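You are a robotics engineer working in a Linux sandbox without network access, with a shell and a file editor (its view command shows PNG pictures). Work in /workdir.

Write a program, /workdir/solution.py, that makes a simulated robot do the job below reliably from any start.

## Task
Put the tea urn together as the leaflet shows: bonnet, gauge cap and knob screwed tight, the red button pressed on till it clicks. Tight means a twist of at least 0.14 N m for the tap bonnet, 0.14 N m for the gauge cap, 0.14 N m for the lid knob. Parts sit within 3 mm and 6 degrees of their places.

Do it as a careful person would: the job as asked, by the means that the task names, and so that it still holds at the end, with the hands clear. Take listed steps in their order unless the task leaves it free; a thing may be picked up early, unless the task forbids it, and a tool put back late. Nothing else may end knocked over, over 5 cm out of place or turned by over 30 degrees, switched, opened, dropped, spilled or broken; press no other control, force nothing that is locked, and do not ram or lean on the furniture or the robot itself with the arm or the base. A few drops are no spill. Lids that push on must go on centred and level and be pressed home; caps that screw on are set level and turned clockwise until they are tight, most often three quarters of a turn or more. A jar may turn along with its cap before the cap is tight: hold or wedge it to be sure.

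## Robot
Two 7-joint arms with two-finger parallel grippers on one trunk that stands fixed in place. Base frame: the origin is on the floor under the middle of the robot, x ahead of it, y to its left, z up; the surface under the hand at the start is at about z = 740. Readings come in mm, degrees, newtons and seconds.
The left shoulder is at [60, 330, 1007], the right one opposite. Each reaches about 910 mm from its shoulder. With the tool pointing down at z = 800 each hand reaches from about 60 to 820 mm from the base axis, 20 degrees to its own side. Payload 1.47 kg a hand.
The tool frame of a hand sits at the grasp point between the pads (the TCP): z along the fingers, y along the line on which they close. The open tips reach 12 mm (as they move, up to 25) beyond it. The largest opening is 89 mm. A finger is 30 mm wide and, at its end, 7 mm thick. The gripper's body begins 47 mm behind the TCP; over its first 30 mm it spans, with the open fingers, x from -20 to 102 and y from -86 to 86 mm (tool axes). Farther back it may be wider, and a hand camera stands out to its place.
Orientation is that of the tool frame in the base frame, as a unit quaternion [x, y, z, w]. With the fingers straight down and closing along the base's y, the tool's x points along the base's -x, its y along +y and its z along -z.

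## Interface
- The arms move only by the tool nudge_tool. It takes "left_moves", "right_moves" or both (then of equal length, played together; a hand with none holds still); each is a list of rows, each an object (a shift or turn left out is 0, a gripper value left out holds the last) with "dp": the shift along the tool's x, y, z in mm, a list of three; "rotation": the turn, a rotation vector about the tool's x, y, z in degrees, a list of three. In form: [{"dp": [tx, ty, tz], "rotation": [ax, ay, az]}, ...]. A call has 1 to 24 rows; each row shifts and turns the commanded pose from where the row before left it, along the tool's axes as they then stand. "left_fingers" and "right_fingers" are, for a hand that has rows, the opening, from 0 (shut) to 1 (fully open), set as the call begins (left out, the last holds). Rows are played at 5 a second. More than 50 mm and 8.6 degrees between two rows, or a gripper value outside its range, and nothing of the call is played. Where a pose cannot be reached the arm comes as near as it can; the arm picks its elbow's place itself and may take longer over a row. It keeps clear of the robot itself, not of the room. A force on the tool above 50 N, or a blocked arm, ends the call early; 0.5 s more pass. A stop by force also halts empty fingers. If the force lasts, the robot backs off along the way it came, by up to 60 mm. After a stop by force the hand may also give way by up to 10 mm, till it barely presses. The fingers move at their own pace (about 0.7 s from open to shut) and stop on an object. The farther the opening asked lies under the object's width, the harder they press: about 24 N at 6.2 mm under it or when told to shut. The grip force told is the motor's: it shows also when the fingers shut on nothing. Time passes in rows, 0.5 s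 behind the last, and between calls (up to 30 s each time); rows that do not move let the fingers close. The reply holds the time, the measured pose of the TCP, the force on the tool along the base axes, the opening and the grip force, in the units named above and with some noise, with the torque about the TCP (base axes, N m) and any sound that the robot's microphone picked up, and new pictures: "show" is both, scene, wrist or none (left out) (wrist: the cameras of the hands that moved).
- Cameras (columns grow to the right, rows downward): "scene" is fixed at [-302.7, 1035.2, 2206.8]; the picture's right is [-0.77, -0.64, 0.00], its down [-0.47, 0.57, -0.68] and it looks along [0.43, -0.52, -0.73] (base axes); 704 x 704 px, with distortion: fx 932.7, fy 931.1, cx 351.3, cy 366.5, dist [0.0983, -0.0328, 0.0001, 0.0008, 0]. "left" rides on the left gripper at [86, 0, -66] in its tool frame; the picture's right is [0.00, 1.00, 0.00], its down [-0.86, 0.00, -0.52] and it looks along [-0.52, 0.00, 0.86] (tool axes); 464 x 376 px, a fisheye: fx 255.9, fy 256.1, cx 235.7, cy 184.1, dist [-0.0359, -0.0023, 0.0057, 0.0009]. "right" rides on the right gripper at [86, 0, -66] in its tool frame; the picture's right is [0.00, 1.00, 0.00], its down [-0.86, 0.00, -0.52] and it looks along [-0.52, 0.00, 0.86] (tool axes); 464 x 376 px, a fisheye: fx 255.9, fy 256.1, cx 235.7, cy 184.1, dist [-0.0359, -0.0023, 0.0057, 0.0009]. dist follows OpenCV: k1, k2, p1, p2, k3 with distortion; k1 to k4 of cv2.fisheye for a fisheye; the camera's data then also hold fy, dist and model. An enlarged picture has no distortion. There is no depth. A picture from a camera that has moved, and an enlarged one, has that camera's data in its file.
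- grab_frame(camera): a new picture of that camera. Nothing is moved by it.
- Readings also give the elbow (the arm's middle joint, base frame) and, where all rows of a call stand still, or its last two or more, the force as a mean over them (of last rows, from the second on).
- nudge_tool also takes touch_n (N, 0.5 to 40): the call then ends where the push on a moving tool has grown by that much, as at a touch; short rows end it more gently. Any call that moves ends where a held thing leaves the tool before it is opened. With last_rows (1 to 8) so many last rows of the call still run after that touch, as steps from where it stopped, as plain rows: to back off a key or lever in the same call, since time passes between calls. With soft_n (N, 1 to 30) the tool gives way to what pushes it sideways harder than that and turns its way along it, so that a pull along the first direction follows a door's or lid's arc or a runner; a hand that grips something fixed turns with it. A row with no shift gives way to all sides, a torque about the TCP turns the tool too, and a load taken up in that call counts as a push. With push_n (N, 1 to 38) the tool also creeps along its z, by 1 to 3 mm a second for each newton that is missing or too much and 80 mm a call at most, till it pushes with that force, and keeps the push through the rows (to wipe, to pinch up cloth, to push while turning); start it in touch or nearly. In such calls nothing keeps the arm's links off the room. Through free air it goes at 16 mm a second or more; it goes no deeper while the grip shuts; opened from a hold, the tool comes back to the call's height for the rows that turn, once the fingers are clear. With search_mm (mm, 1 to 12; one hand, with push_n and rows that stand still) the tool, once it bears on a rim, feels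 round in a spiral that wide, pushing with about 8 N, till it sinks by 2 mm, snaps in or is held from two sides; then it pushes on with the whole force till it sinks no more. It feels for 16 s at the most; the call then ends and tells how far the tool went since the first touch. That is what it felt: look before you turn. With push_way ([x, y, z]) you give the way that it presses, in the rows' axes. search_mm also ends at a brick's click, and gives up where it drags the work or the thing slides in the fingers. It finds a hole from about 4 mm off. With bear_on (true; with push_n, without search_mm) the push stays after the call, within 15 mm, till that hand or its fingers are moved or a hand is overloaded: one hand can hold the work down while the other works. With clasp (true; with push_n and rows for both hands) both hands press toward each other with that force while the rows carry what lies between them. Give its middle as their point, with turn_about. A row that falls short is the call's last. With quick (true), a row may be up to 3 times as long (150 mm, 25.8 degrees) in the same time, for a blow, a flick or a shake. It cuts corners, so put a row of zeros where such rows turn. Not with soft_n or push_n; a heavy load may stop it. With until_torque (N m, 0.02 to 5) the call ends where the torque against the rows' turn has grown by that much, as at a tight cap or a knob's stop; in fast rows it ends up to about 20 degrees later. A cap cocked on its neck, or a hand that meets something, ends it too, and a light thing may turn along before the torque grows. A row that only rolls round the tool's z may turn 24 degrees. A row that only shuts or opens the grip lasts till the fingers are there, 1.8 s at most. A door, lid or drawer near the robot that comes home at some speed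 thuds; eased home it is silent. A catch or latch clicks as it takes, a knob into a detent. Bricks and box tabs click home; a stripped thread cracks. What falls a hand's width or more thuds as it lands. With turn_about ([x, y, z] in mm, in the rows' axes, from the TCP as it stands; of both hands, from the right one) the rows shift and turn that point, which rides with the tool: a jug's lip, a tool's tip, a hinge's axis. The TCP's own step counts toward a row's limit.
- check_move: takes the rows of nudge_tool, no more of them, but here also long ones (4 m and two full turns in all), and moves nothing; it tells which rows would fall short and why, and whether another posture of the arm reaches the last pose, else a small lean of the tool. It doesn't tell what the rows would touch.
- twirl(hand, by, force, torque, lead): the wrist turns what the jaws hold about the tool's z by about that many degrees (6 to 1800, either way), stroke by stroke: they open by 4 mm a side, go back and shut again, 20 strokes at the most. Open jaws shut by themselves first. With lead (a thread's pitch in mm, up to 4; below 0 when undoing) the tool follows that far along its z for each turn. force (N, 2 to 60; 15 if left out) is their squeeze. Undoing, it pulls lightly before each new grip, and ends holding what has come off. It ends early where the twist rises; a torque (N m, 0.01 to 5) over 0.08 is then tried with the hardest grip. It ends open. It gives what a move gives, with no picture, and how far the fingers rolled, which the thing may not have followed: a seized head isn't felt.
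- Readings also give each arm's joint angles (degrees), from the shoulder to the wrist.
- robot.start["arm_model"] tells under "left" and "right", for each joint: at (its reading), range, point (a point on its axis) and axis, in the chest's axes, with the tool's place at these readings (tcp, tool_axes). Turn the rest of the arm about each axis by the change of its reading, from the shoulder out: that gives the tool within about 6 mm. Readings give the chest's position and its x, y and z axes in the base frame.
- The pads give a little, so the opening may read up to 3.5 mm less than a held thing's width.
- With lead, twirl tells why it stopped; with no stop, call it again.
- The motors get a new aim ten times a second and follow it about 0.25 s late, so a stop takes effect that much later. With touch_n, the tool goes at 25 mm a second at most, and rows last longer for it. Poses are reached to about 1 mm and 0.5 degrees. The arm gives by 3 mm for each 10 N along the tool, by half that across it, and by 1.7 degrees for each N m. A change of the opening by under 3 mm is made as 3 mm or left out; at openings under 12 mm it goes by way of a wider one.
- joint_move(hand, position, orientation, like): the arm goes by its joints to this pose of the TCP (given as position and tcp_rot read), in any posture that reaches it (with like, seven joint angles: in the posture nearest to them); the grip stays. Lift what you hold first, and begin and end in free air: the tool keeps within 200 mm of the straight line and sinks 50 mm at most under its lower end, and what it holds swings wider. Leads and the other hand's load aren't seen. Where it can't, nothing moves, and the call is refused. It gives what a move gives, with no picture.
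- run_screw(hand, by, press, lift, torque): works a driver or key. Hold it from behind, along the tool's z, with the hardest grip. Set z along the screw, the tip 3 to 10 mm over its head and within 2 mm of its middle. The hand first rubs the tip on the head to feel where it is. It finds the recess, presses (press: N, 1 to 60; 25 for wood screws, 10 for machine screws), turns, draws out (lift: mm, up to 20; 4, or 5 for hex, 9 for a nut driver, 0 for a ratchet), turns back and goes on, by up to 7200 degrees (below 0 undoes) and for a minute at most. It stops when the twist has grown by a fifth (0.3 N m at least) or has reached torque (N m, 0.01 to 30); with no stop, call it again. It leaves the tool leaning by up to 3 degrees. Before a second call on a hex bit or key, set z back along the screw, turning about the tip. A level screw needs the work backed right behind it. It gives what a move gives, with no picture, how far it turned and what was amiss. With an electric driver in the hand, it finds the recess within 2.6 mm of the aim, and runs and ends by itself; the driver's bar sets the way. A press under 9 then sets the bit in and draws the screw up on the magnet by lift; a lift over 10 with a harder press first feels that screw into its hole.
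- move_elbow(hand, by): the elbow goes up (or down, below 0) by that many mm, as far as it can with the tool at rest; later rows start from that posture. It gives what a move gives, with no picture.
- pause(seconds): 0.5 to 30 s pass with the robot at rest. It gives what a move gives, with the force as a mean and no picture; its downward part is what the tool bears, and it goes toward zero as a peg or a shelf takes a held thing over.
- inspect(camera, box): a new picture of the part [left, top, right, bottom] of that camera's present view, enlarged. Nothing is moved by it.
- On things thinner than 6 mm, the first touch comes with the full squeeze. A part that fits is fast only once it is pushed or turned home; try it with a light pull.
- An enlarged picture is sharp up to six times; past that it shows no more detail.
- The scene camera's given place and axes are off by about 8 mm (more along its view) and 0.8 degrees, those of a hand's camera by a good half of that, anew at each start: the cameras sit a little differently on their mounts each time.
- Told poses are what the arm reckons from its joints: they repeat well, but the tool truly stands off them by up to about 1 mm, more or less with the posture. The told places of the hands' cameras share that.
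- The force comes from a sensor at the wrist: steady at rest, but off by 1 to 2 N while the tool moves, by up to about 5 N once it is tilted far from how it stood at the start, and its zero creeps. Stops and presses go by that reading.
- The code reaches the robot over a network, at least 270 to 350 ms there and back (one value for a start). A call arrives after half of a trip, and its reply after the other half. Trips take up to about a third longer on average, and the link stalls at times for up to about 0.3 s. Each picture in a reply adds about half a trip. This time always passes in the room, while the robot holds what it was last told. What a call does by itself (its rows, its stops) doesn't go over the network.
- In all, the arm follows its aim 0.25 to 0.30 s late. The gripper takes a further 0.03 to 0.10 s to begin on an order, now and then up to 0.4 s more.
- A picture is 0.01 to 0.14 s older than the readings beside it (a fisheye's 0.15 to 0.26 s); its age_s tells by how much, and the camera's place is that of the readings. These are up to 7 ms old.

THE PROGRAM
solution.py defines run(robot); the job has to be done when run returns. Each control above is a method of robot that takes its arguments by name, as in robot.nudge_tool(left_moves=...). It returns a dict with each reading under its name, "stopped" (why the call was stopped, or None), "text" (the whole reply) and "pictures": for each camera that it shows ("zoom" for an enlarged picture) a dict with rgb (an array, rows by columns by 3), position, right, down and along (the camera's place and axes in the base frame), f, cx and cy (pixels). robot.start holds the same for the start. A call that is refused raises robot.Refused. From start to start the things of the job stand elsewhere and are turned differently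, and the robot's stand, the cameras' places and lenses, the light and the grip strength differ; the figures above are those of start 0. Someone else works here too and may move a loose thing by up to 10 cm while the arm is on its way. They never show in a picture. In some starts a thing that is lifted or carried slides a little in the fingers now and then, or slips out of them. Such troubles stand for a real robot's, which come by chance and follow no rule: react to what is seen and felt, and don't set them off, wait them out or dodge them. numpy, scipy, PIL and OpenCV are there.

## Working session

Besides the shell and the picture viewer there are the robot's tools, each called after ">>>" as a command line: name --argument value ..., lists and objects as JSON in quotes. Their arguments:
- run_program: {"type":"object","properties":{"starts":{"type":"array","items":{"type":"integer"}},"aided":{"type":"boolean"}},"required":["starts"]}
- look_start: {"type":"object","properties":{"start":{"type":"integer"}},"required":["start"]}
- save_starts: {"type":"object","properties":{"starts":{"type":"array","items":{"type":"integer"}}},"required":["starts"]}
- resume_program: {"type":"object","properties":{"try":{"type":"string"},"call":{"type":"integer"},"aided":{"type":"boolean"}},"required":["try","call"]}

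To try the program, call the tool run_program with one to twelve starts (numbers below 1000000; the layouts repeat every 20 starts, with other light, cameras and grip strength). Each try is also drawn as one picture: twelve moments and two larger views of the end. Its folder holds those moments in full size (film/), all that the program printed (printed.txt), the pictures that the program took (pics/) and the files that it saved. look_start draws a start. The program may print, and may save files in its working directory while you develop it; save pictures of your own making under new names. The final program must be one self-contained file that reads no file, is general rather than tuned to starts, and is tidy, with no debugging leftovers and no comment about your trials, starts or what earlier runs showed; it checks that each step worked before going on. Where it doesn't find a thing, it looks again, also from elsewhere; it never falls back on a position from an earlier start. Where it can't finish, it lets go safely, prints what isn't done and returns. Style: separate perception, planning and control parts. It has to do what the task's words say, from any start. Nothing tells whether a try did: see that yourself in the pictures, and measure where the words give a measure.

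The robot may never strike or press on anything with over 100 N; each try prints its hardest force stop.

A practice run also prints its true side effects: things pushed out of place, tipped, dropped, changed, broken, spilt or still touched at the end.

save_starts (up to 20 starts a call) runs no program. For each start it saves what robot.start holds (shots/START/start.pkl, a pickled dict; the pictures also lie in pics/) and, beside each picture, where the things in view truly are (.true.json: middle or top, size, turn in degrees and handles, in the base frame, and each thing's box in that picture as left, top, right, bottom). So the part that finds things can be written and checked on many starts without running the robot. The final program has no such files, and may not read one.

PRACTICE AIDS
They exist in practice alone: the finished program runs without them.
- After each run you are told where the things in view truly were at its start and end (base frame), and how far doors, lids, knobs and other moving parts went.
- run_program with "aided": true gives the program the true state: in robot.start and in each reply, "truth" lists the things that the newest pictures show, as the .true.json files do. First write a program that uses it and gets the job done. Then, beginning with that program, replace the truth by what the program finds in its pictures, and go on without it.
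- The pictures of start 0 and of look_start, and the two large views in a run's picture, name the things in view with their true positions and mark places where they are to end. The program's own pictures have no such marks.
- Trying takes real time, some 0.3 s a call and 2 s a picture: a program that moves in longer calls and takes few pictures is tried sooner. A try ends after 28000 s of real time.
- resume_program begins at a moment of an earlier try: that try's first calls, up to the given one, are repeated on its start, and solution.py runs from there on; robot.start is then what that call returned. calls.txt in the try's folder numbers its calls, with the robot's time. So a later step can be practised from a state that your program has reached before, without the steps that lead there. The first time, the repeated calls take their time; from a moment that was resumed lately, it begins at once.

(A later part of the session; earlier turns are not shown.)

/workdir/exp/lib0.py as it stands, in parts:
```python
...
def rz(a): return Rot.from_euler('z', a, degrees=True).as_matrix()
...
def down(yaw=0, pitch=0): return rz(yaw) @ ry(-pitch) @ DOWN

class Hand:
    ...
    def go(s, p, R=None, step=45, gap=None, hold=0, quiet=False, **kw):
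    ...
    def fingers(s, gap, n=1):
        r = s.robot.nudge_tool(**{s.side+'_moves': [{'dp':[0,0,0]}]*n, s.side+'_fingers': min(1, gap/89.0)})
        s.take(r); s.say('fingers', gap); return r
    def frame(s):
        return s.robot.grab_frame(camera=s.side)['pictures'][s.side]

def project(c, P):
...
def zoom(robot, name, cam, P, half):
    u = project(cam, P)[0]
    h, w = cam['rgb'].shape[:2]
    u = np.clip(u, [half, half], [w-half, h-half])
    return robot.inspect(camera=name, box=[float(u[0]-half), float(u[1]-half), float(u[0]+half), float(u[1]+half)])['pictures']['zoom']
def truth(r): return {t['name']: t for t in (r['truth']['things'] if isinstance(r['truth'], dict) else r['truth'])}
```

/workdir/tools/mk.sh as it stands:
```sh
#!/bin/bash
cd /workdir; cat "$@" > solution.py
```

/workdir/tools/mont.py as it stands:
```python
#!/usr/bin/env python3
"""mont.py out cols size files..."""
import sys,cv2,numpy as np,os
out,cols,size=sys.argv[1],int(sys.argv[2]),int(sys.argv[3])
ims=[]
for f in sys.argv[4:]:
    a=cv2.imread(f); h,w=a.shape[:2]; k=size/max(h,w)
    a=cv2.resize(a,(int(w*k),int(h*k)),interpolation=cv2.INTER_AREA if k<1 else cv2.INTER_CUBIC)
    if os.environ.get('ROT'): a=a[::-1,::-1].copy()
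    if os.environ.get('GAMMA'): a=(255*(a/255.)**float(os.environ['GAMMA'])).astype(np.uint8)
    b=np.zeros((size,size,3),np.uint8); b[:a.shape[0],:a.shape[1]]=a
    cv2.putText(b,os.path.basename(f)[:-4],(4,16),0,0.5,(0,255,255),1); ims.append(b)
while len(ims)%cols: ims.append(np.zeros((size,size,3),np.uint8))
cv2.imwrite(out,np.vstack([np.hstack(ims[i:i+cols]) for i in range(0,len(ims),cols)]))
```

View /workdir/view/a.png

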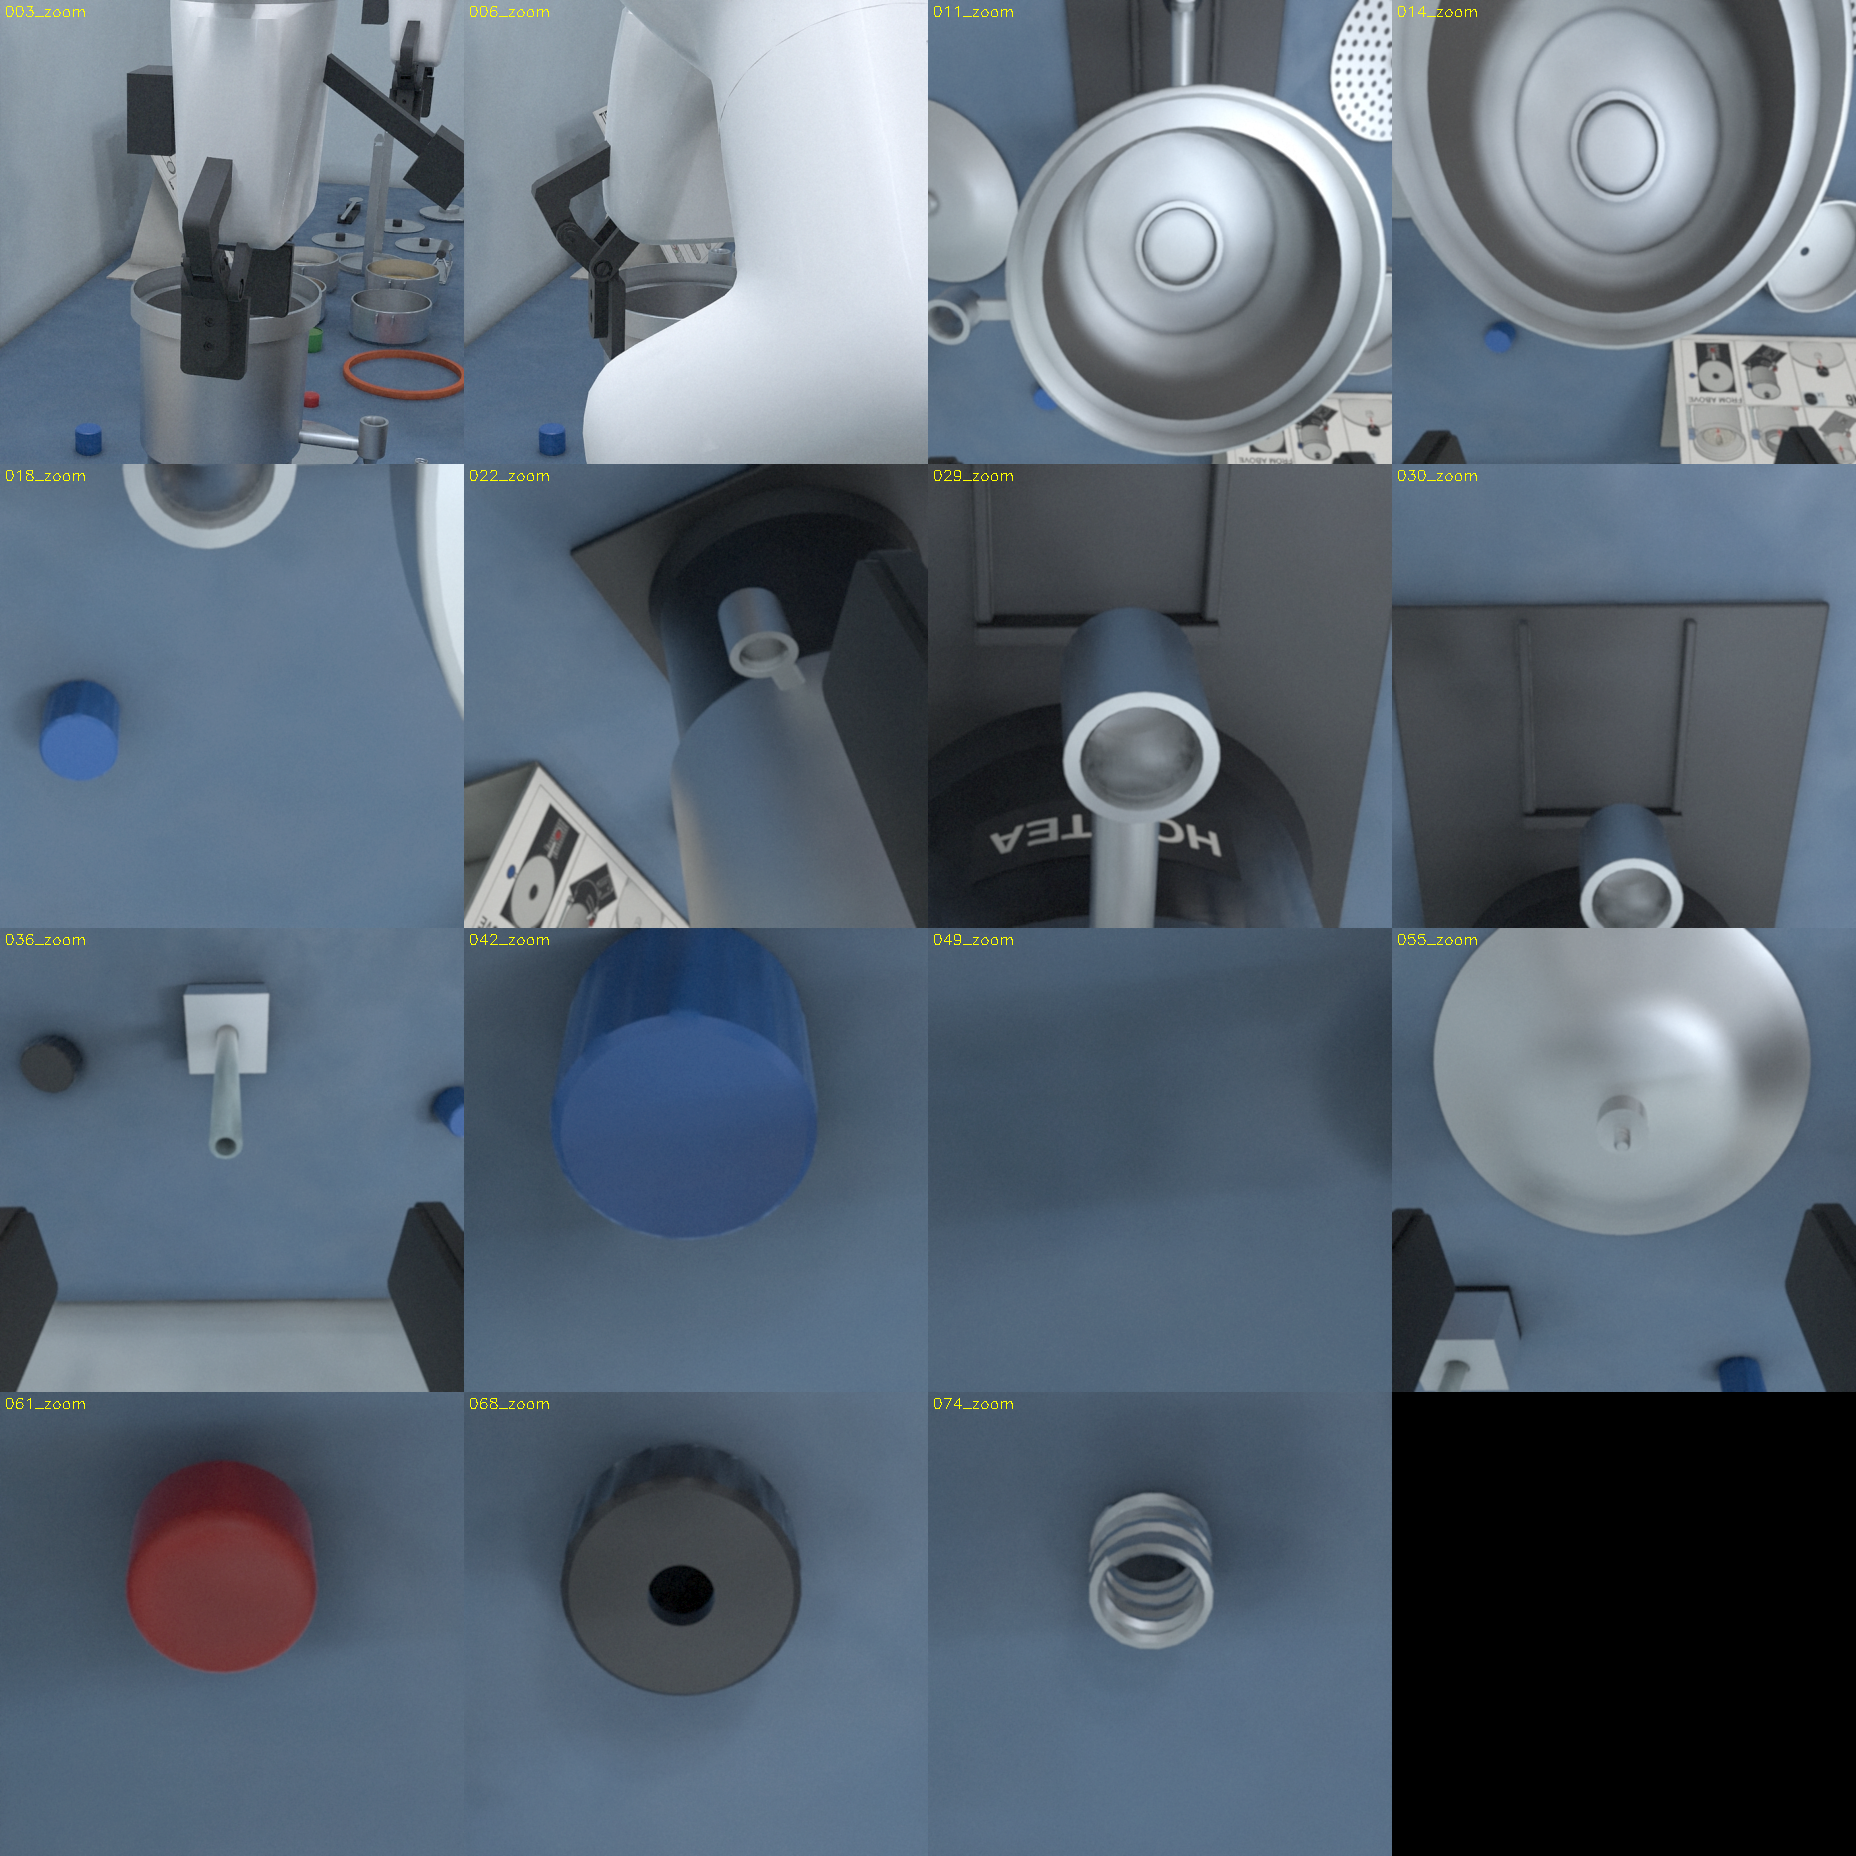

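```bash
cd /workdir; cat > exp/e3.py <<'E'
def run(robot):
    T = truth(robot.start)
    L, R = Hand(robot,'left'), Hand(robot,'right')
    u = np.array(T['tea urn']['centre'])
    sc = robot.start['pictures']['scene']
    R.go([350,-350,1100], down(0),quiet=True)
    p=np.array([450,300,1130.])
    los=p+[0,0,70]-sc['position']; los/=np.linalg.norm(los)
    z=np.array([0,0,-1.]); z-=los*(z@los); z/=np.linalg.norm(z)
    y=-los; x=np.cross(y,z); R1=np.stack([x,y,z],1)
    log=[]
    for RR in (R1,R1@rz(90)):
        L.go(p,RR)
        for g in (89,34,0):
            L.fingers(g); zoom(robot,'scene',sc,L.p-L.R[:,2]*90,180); log.append((L.p,L.R,L.gap))
    pickle.dump(log,open('log.pkl','wb'))
    L.go([350,400,1100], down(0),gap=89)
    c0=np.array([u[0]+50,u[1]+18,1080])
    for yaw in (0,60,120,180,-60):
        if yaw==-60: R.go(c0,down(60),quiet=True)
        R.go(c0,down(yaw)); R.frame(); print(R.q)
    R.go(c0+[40,0,80],down(0)); R.frame()
    R.go(c0+[-100,0,80],down(0)); R.frame()
    R.go(c0+[0,-100,0],down(0)); R.frame()
    R.go(c0+[0,-120,0],down(60)); R.frame()
    R.go(c0+[-150,0,0],down(0)); R.frame()
    rows=R.rows([(c0+[-160,0,-200],down(0))],45)
    print(robot.check_move(right_moves=rows)['text'])
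    R.go(c0+[-150,0,0],down(60)); R.frame()
    R.go(c0+[-150,-100,-50],down(60)); R.frame()
    R.go(c0+[-170,-160,-150],down(70)); R.frame()
    R.go(c0+[-170,-260,-150],down(70,20)); R.frame()
    R.go(c0+[40,-260,-100],down(90,30)); R.frame()
    R.go(c0+[40,-260,0],down(90,0)); R.frame()
E
tools/mk.sh exp/lib0.py exp/e3.py
```

```text
(no output)
```

>>> run_program --starts '[12]' --aided true

```text
start 12: the program ran to its end; ended at 70 s after 50 calls; force stops 0; side effects: none; picture: runs/006_start12/film.png
truly, at the start (base frame, mm): drip pan middle [499.0, 388.0, 750.0], turned 40.0 degrees; drip grid middle [272.0, 305.0, 753.0], turned 175.0 degrees; tap plunger middle [241.0, 170.0, 763.0], turned 6.0 degrees; tap spring middle [288.0, -269.0, 746.0], turned -138.0 degrees; gauge tube middle [585.0, -374.0, 822.0], turned -90.0 degrees; pump stem middle [299.0, 455.0, 801.0], turned -70.0 degrees; leaf basket middle [557.0, 153.0, 762.0], turned -109.0 degrees; white filter disc middle [378.0, 298.0, 756.0], turned -85.0 degrees; water spreader middle [337.0, 137.0, 748.0], turned -92.0 degrees; sealing ring middle [341.0, -548.0, 745.0], turned 1.0 degrees; urn lid middle [437.0, -280.0, 759.0], turned -78.0 degrees; tap bonnet middle [245.0, -218.0, 748.0], turned -70.0 degrees; red tap button middle [440.0, -416.0, 747.0], turned -67.0 degrees; gauge cap middle [652.0, -200.0, 754.0], turned 44.0 degrees; lid knob middle [611.0, -498.0, 751.0], turned 164.0 degrees; tea urn middle [410.0, -68.0, 868.0], turned -90.0 degrees
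truly, at the end (base frame, mm): drip pan middle [499.0, 388.0, 750.0], turned 40.0 degrees; drip grid middle [272.0, 305.0, 753.0], turned 175.0 degrees; tap plunger middle [241.0, 170.0, 763.0], turned 6.0 degrees; tap spring middle [288.0, -269.0, 746.0], turned -138.0 degrees; gauge tube middle [585.0, -374.0, 822.0], turned -90.0 degrees; pump stem middle [299.0, 455.0, 801.0], turned -70.0 degrees; leaf basket middle [557.0, 153.0, 762.0], turned -109.0 degrees; white filter disc middle [378.0, 298.0, 756.0], turned -85.0 degrees; water spreader middle [337.0, 137.0, 748.0], turned -92.0 degrees; sealing ring middle [341.0, -548.0, 745.0], turned 1.0 degrees; urn lid middle [437.0, -280.0, 759.0], turned -78.0 degrees; tap bonnet middle [245.0, -218.0, 748.0], turned -70.0 degrees; red tap button middle [440.0, -416.0, 747.0], turned -67.0 degrees; gauge cap middle [652.0, -200.0, 754.0], turned 44.0 degrees; lid knob middle [611.0, -498.0, 751.0], turned 164.0 degrees; tube holder middle [585.0, -374.0, 757.0], turned -90.0 degrees
.6 1129.9] f [ 0.   0.1 -0.2] m [-0.02  0.    0.01] gap 33.6 0.1 stop None
l fingers 0 p [ 449.7  299.6 1129.9] f [ 0.1  0.2 -0.3] m [-0.03  0.01  0.01] gap 0.0 22.2 stop None
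l go err [0.  0.6 0. ] p [ 350.   400.6 1100. ] f [ 0.4  0.1 -0.1] m [ 0.01  0.05 -0.01] gap 88.8 0.0 stop None
r go err [ 2.1 -0.3  0.6] p [ 462.1  -50.3 1080.6] f [ 0.1 -0.3 -0.2] m [0.04 0.   0.01] gap 88.8 0.0 stop None
[-81.9, -59.5, 66.8, 90.6, 57.1, 109.6, 175.3]
r go err [-0.9 -0.4 -0.1] p [ 459.1  -50.4 1079.9] f [-0.3  0.1  0.1] m [-0.01 -0.05 -0.01] gap 88.8 0.0 stop None
[-76.7, -50.4, 72.3, 92.6, 48.9, 102.0, 119.7]
r go err [ 0.   0.8 -0.7] p [ 460.   -49.2 1079.3] f [ 0.1 -0.5 -0.4] m [0.08 0.   0.01] gap 88.8 0.1 stop None
[-72.5, -39.4, 78.7, 93.6, 38.8, 94.5, 66.8]
r go err [-0.1 -0.5  0.1] p [ 459.9  -50.5 1080.1] f [-0.2 -0.8  0.3] m [ 0.12 -0.04  0.  ] gap 88.8 0.0 stop None
[-68.6, -26.4, 85.5, 94.8, 26.0, 87.7, 15.3]
r go err [ 1.3 -0.2  0.1] p [ 461.3  -50.2 1080.1] f [-0.2 -0.5 -0.3] m [ 0.07 -0.05  0.  ] gap 88.8 0.1 stop None
[-101.5, -86.1, 41.5, 88.7, 85.7, 138.3, 175.5]
r go err [-2.1  1.5 -1.9] p [ 497.9  -48.5 1158.1] f [ 0.2  0.  -0.9] m [0.03 0.03 0.01] gap 88.8 0.1 stop None
r go err [1.4 0.1 0.7] p [ 361.4  -49.9 1160.7] f [-0.1  0.  -0.6] m [ 0.   -0.02  0.  ] gap 88.8 0.0 stop None
r go err [-1.3 -0.4  1.3] p [ 458.7 -150.4 1081.3] f [-0.3 -0.3 -0.2] m [ 0.06 -0.05  0.  ] gap 88.8 0.1 stop None
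r go err [ 0.6 -0.2 -1.5] p [ 460.6 -170.2 1078.5] f [-0.3 -0.5 -0.2] m [ 0.07 -0.04  0.  ] gap 88.8 0.2 stop None
r go err [ 0.6 -0.1 -0.1] p [ 310.6  -50.1 1079.9] f [-0.1 -0.6 -0.4] m [ 0.09 -0.01  0.  ] gap 88.8 0.0 stop None
right hand would fall short: row 4, 5 (row 4: the arm would meet the robot's body; short by 36.0 mm and 0.0 degrees; another posture of the arm reaches the last pose)
r go err [-0.4  0.7 -0.3] p [ 309.6  -49.3 1079.7] f [-0.2 -0.3  0.1] m [ 0.04 -0.03  0.  ] gap 88.8 0.0 stop None
r go err [-0.1 -0.4  0. ] p [ 309.9 -150.4 1030. ] f [-0.1  0.  -0.1] m [0.01 0.   0.  ] gap 88.8 0.1 stop None
r go err [-0.3 -1.   1. ] p [ 289.7 -211.   931. ] f [ 0.6 -0.7 -0.3] m [0.07 0.07 0.01] gap 88.8 0.1 stop None
r go err [ 0.1  1.3 -0.3] p [ 290.1 -308.7  929.7] f [0. 0. 0.] m [ 0.01 -0.02 -0.01] gap 88.8 0.1 stop None
r go err [ 0.9 -0.3  0.4] p [ 500.9 -310.3  980.4] f [-0.1 -0.1 -0.4] m [ 0.06 -0.02 -0.02] gap 88.8 0.0 stop None
r go err [-1.   0.4 -0.1] p [ 499.  -309.6 1079.9] f [ 0.2 -0.5 -0.1] m [0.08 0.01 0.  ] gap 88.8 0.1 stop None
```

```bash
cd /workdir; cat > tools/common.py <<'E'
import json,cv2,numpy as np,glob,pickle,sys
sys.path.insert(0,'/workdir/exp')
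def load(f):
    f=f[:-4] if f.endswith('.png') else f
    c=json.load(open(f+'.json'))
    for k in ('position','right','down','along','dist'):
        if k in c: c[k]=np.array(c[k],float)
    c['rgb']=cv2.imread(f+'.png')[:,:,::-1].copy(); c['file']=f
    return c
E
ls runs/006_start12 runs/006_start12/pics | grep -v json | tr '\n' ' '; python3 - <<'E'
import sys; sys.path.insert(0,'/workdir/tools')
from common import *; from lib0 import *
log=pickle.load(open(glob.glob('/workdir/runs/006_start12/**/log.pkl',recursive=True)[0],'rb'))
fs=sorted(glob.glob('/workdir/runs/006_start12/pics/*zoom.png'))
out=[]
for i,(f,(p,R,g)) in enumerate(zip(fs,log)):
    c=load(f)
    a,b=np.meshgrid(np.arange(-130,130,.4),np.arange(-220,40,.4))
    ax=R[:,0] if i<3 else R[:,1]
    P=p+a.reshape(-1,1)*ax+b.reshape(-1,1)*R[:,2]
    uv=project(c,P).astype(np.float32).reshape(*a.shape,2)
    im=cv2.remap(c['rgb'][:,:,::-1],uv[...,0],uv[...,1],cv2.INTER_LINEAR)
    im=(255*(im/255)**.7).astype(np.uint8)
    for v in range(-120,130,20):
        x=int((v+130)/.4); cv2.line(im,(x,0),(x,650),(0,200,255) if v else (0,0,255),1); cv2.putText(im,str(v),(x+1,645),0,.4,(0,255,255))
    for v in range(-220,40,20):
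        y=int((v+220)/.4); cv2.line(im,(0,y),(650,y),(0,200,255) if v else (0,0,255),1); cv2.putText(im,str(v),(0,y-2),0,.4,(0,255,255))
    out.append(im)
cv2.imwrite('/workdir/view/a.png',np.vstack([np.hstack(out[:3]),np.hstack(out[3:])]))
E
```

```text
runs/006_start12: calls.txt film film.png log.pkl pics printed.txt solution.py  runs/006_start12/pics: 000_left.png 000_right.png 000_scene.png 004_zoom.png 007_zoom.png 009_zoom.png 013_zoom.png 015_zoom.png 018_zoom.png 022_right.png 024_right.png 027_right.png 029_right.png 033_right.png 035_right.png 038_right.png 040_right.png 043_right.png 046_right.png 049_right.png 052_right.png 054_right.png 056_right.png 059_right.png 061_right.png 
```

View /workdir/view/a.png

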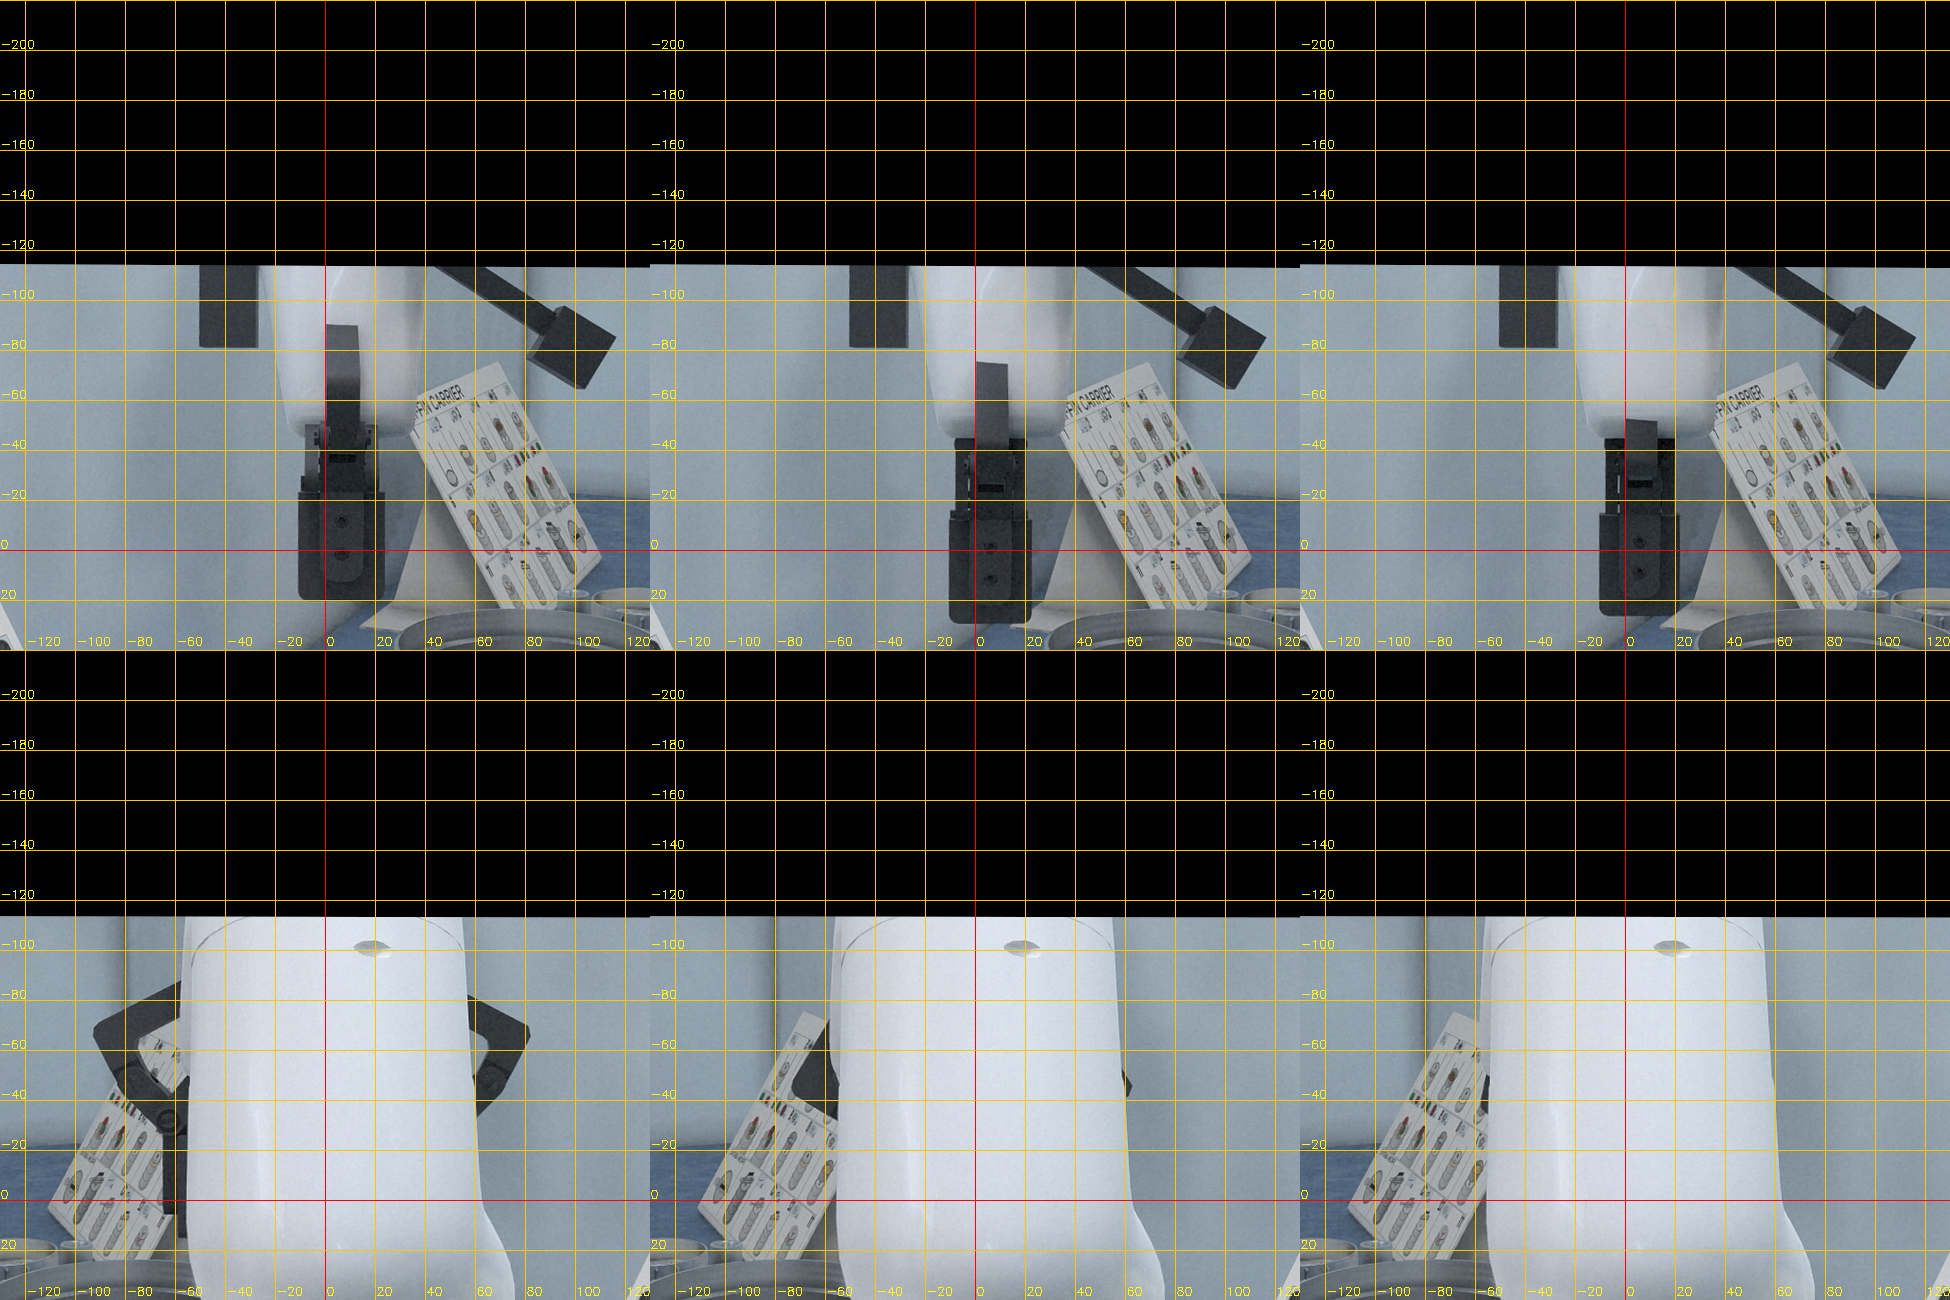

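```bash
cd /workdir; GAMMA=0.7 tools/mont.py view/a.png 4 464 $(ls runs/006_start12/pics/*right.png | tail -16)
```

```text
(no output)
```

View /workdir/view/a.png

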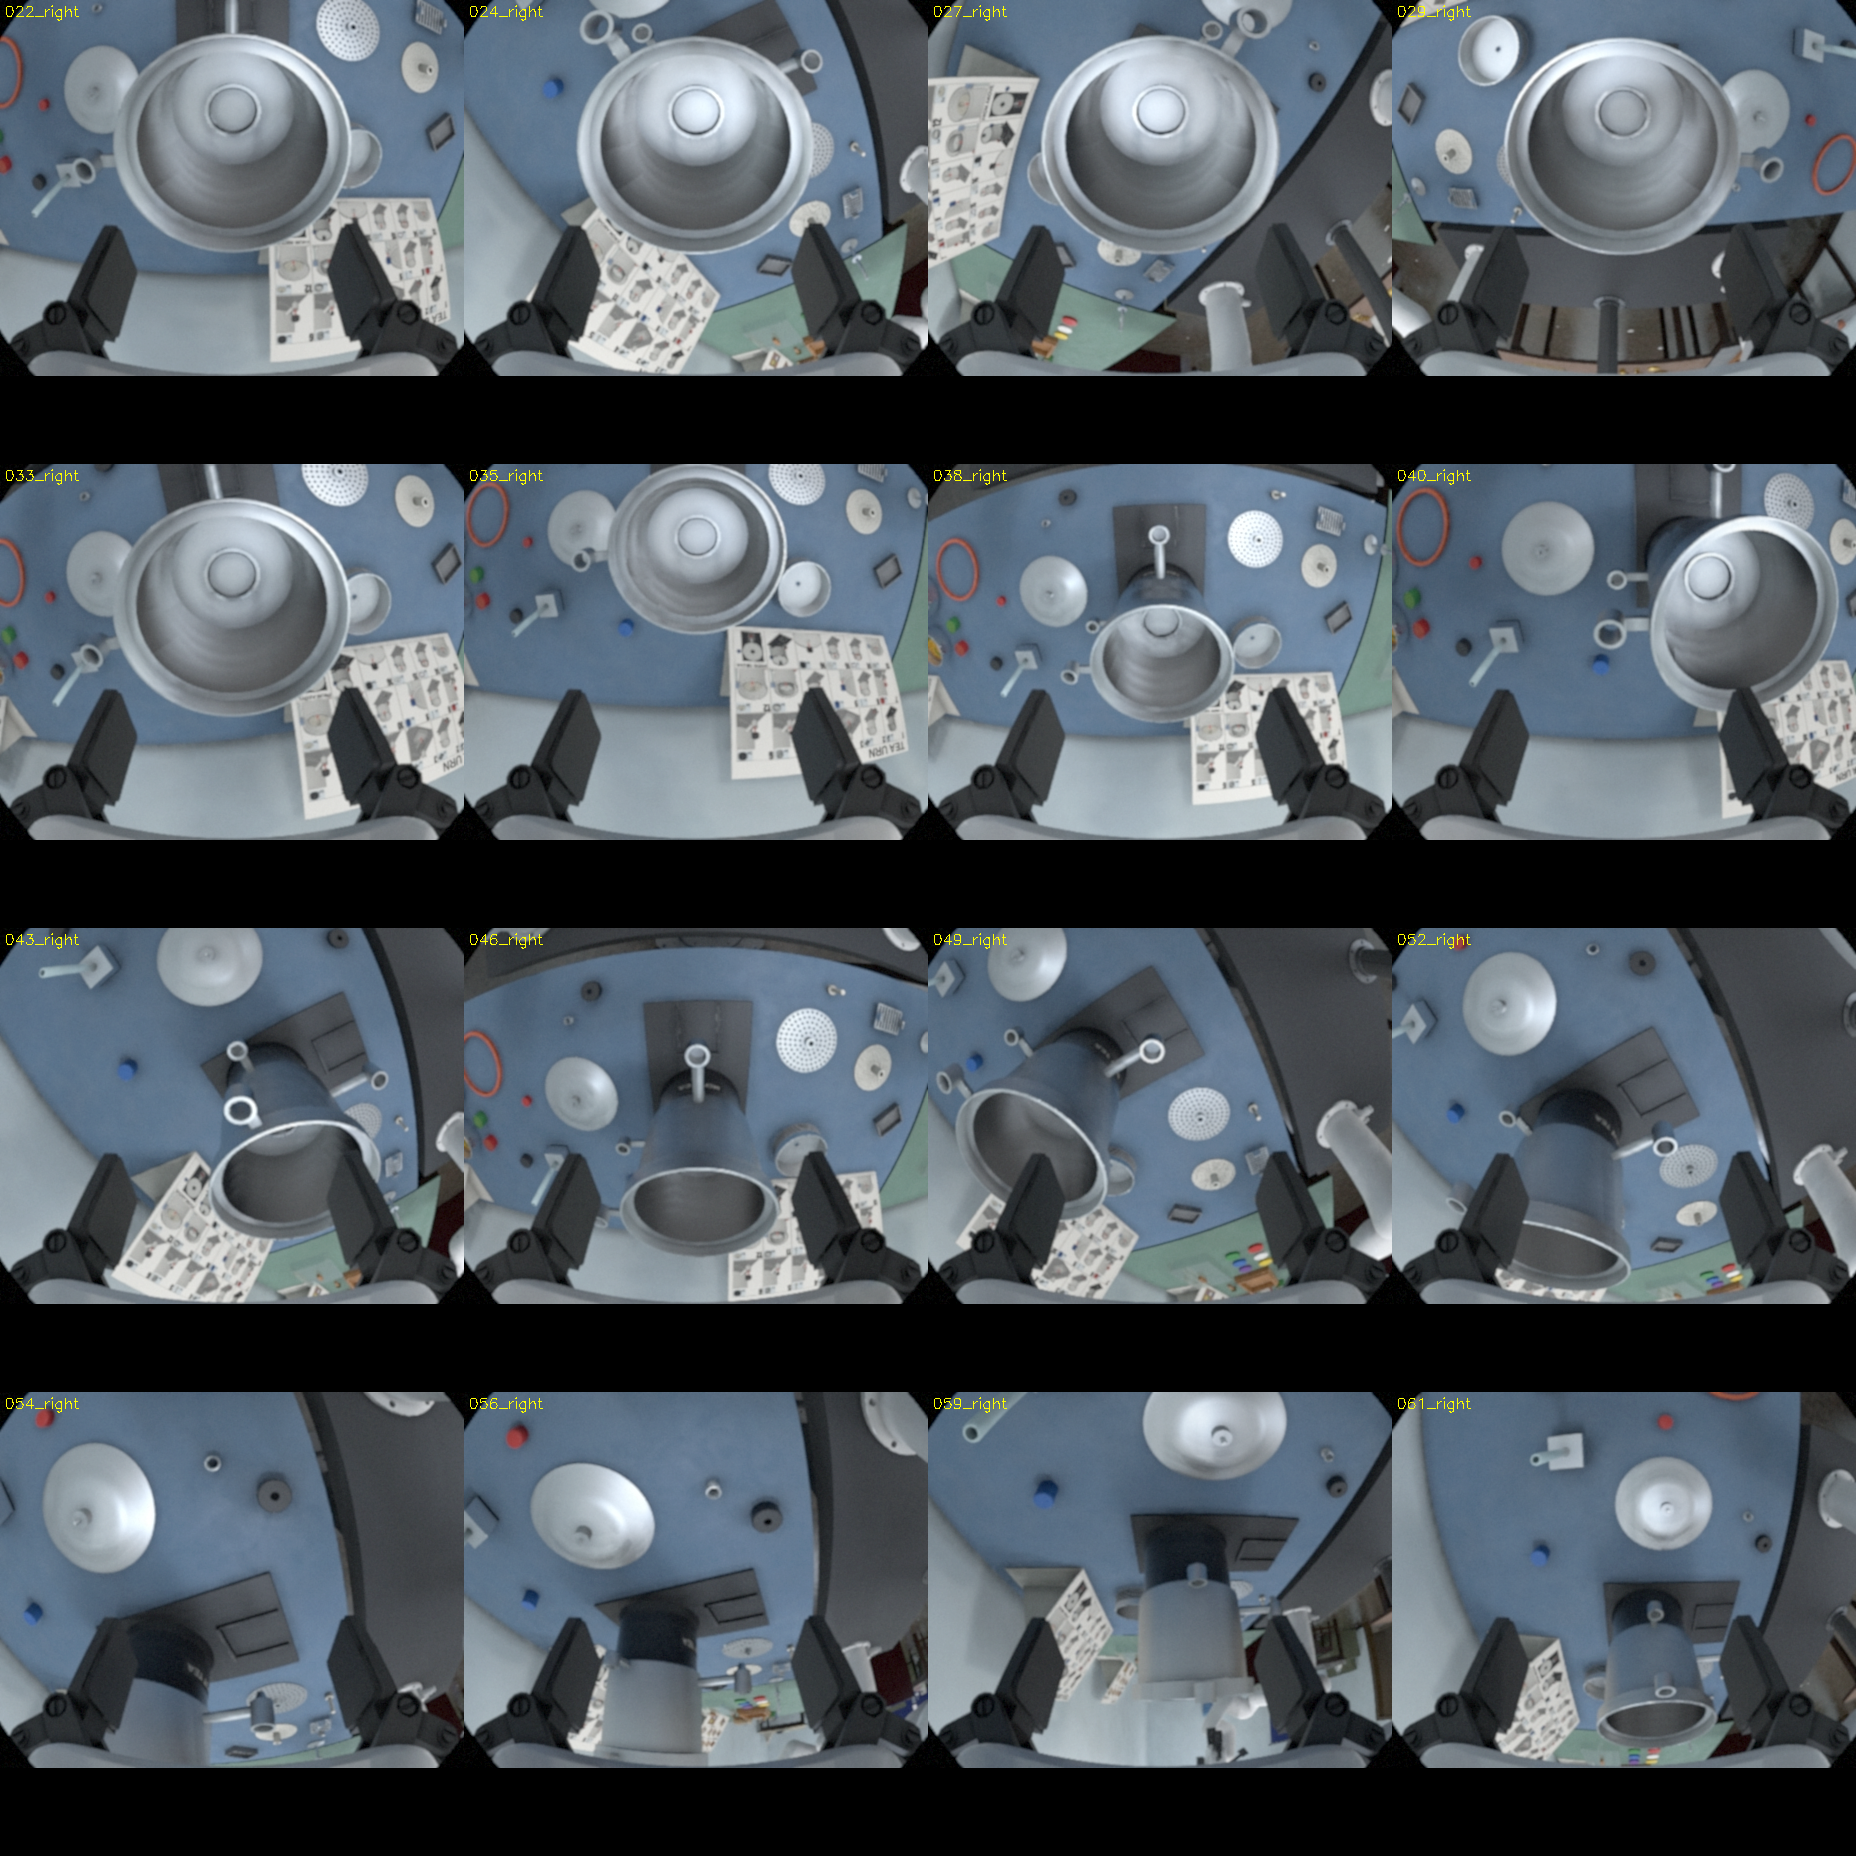

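```bash
cd /workdir
cat > exp/eng0.py <<'E'
import numpy as np, cv2
from scipy.spatial.transform import Rotation as Rot
class View:
    def __init__(s, pic):
        s.pic=pic; s.img=cv2.GaussianBlur(np.sqrt(pic['rgb'].astype(np.float32)/255)*255,(0,0),0.7 if pic.get('model') else 1.2)
        A=np.stack([pic['right'],pic['down'],pic['along']],1); u,_,v=np.linalg.svd(A); s.A=u@v; s.p0=np.array(pic['position'],float)
        s.f=np.array([pic['f'],pic.get('fy',pic['f'])]); s.c=np.array([pic['cx'],pic['cy']]); s.model=pic.get('model'); s.k=pic.get('dist')
        s.mount(np.zeros(6))
    def mount(s,m,shift=0):
        s.R=s.A@Rot.from_rotvec(np.radians(m[3:6])).as_matrix(); s.p=s.p0+s.A@m[:3]+shift; return s
    def project(s,P):
        X=(np.asarray(P,float)-s.p)@s.R
        if s.model=='fisheye':
            r=np.hypot(X[...,0],X[...,1])+1e-9; t=np.arctan2(r,X[...,2]); k=s.k; t2=t*t
            x=X[...,:2]*(t*(1+t2*(k[0]+t2*(k[1]+t2*(k[2]+t2*k[3]))))/r)[...,None]
        else:
            x=X[...,:2]/X[...,2:]
            if s.model=='radial':
                r2=(x**2).sum(-1,keepdims=True); x=x*(1+s.k[0]*r2+s.k[1]*r2*r2)
        return x*s.f+s.c
    def ray(s,uv):
        x=(np.asarray(uv,float)-s.c)/s.f
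        if s.model=='fisheye':
            d=np.linalg.norm(x,axis=-1,keepdims=True)+1e-9; t=d.copy(); k=s.k
            for _ in range(6): t2=t*t; t=d/(1+t2*(k[0]+t2*(k[1]+t2*(k[2]+t2*k[3]))))
            X=np.concatenate([x/d*np.sin(t),np.cos(t)],-1)
        else: X=np.concatenate([x,np.ones_like(x[...,:1])],-1); X/=np.linalg.norm(X,axis=-1,keepdims=True)
        return X@s.R.T
    def onz(s,uv,z):
        d=s.ray(uv); return s.p+d*((z-s.p[2])/d[...,2:])
    def edges(s,uv,n,reach,sign=None):
        t=np.arange(-reach-1,reach+1.01,.5,dtype=np.float32)
        q=(uv[:,None]+n[:,None]*t[:,None]).astype(np.float32)
        prof=cv2.remap(s.img,q[...,0],q[...,1],cv2.INTER_CUBIC,borderMode=cv2.BORDER_REPLICATE)
        g=prof[:,2:]-prof[:,:-2]; m=np.linalg.norm(g,axis=2); t=t[1:-1]
        if sign is not None: m=m*(g.sum(2)*sign[:,None]>=0)
        pk=(m[:,1:-1]>=m[:,2:])&(m[:,1:-1]>m[:,:-2])
        sc=pk*m[:,1:-1]*np.exp(-.5*(t[1:-1]/(.6*reach))**2); i=sc.argmax(1)+1; j=np.arange(len(uv))
        a,b,c=m[j,i-1],m[j,i],m[j,i+1]
        off=t[i]+.25*(a-c)/np.minimum(a-2*b+c,-1e-6)
        h,w=s.img.shape[:2]
        ok=(sc.max(1)>0)&(uv[:,0]>3)&(uv[:,0]<w-4)&(uv[:,1]>3)&(uv[:,1]<h-4)
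        return off,b*ok
def circle(c,r,n=48,a0=0,a1=360):
    a=np.radians(np.linspace(a0,a1,n,endpoint=False)); d=np.stack([np.cos(a),np.sin(a),0*a],1)
    return np.asarray(c,float)+r*d,np.stack([-d[:,1],d[:,0],0*a],1)
def line(a,b,n=12):
    a,b=np.asarray(a,float),np.asarray(b,float); t=(np.arange(n)[:,None]+.5)/n
    return a+t*(b-a),np.tile((b-a)/np.linalg.norm(b-a),(n,1))
def fit(model,x0,sig,reaches=(8,6,4,3,2,2,1.5),floor=3):
    """model(x) -> list of (view,uv,uv2,sign)"""
    x0=np.array(x0,float); x=x0.copy(); sig=np.array(sig,float)
    for reach in reaches:
        cur=model(x); N=[];O=[];W=[]
        for v,uv,uv2,sg in cur:
            t=uv2-uv; t/=np.linalg.norm(t,axis=1,keepdims=True); n=np.stack([t[:,1],-t[:,0]],1)
            k=1 if v.model else 2
            o,m=v.edges(uv,n,reach*k,sg); N.append(n/k);O.append(o/k);W.append(np.clip(m/floor/(2 if v.model else 1)-.5,0,1))
        N,O,W=np.vstack(N),np.concatenate(O),np.concatenate(W); U=np.vstack([c[1] for c in cur])
        J=np.zeros((len(U),len(x)))
        for i in range(len(x)):
            y=x.copy(); y[i]+=.01; J[:,i]=((np.vstack([c[1] for c in model(y)])-U)*N).sum(1)/.01
        d=np.zeros(len(x))
        for _ in range(6):
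            r=O-J@d; w=W/(1+(r/(reach*.2))**2)**2/.5**2
            H=J.T@(J*w[:,None])+np.diag(sig**-2); d=np.linalg.solve(H,J.T@(w*O)-(x-x0)/sig**2)
        x+=d
    model(x)
    return x,np.sqrt(np.diag(np.linalg.inv(H))),r,W
def triang(obs):
    A=np.zeros((3,3));b=np.zeros(3)
    for v,uv in obs:
        d=v.ray(uv); M=np.eye(3)-np.outer(d,d); A+=M; b+=M@v.p
    return np.linalg.solve(A,b)
E
cat > tools/m1.py <<'E'
import sys; sys.path.insert(0,'/workdir/tools')
from common import *; from eng0 import *
np.set_printoptions(precision=2,suppress=True,linewidth=150)
V={int(f.split('/')[-1][:3]):View(load(f)) for f in sorted(glob.glob('/workdir/runs/006_start12/pics/*right.png'))[1:]}
pts=dict(well={22:(233,112),24:(233,112),29:(231,112),38:(233,158),40:(315,114)},
tap={38:(231,71),46:(233,128),49:(224,123),52:(273,218),24:(347,62),43:(380,152)},
gt={40:(216,169),43:(239,182),61:(273,299),24:(133,28)},gl={40:(224,115),43:(237,122),61:(263,220),24:(178,33)},
c1={38:(186,42),46:(180,74),54:(270,181),56:(288,177),49:(226,38)},c2={38:(277,40),46:(287,73),54:(298,268),56:(305,238),49:(276,121)})
for k,o in pts.items(): print(k,triang([(V[i],u) for i,u in o.items()]))
E
python3 tools/m1.py
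```

```text
well [460.6  -50.18 831.3 ]
tap [315.1  -55.47 880.71]
gt [ 458.66 -165.8   995.07]
gl [ 458.73 -166.8   860.82]
c1 [ 270.94 -139.48  740.71]
c2 [269.42  23.48 750.22]
```

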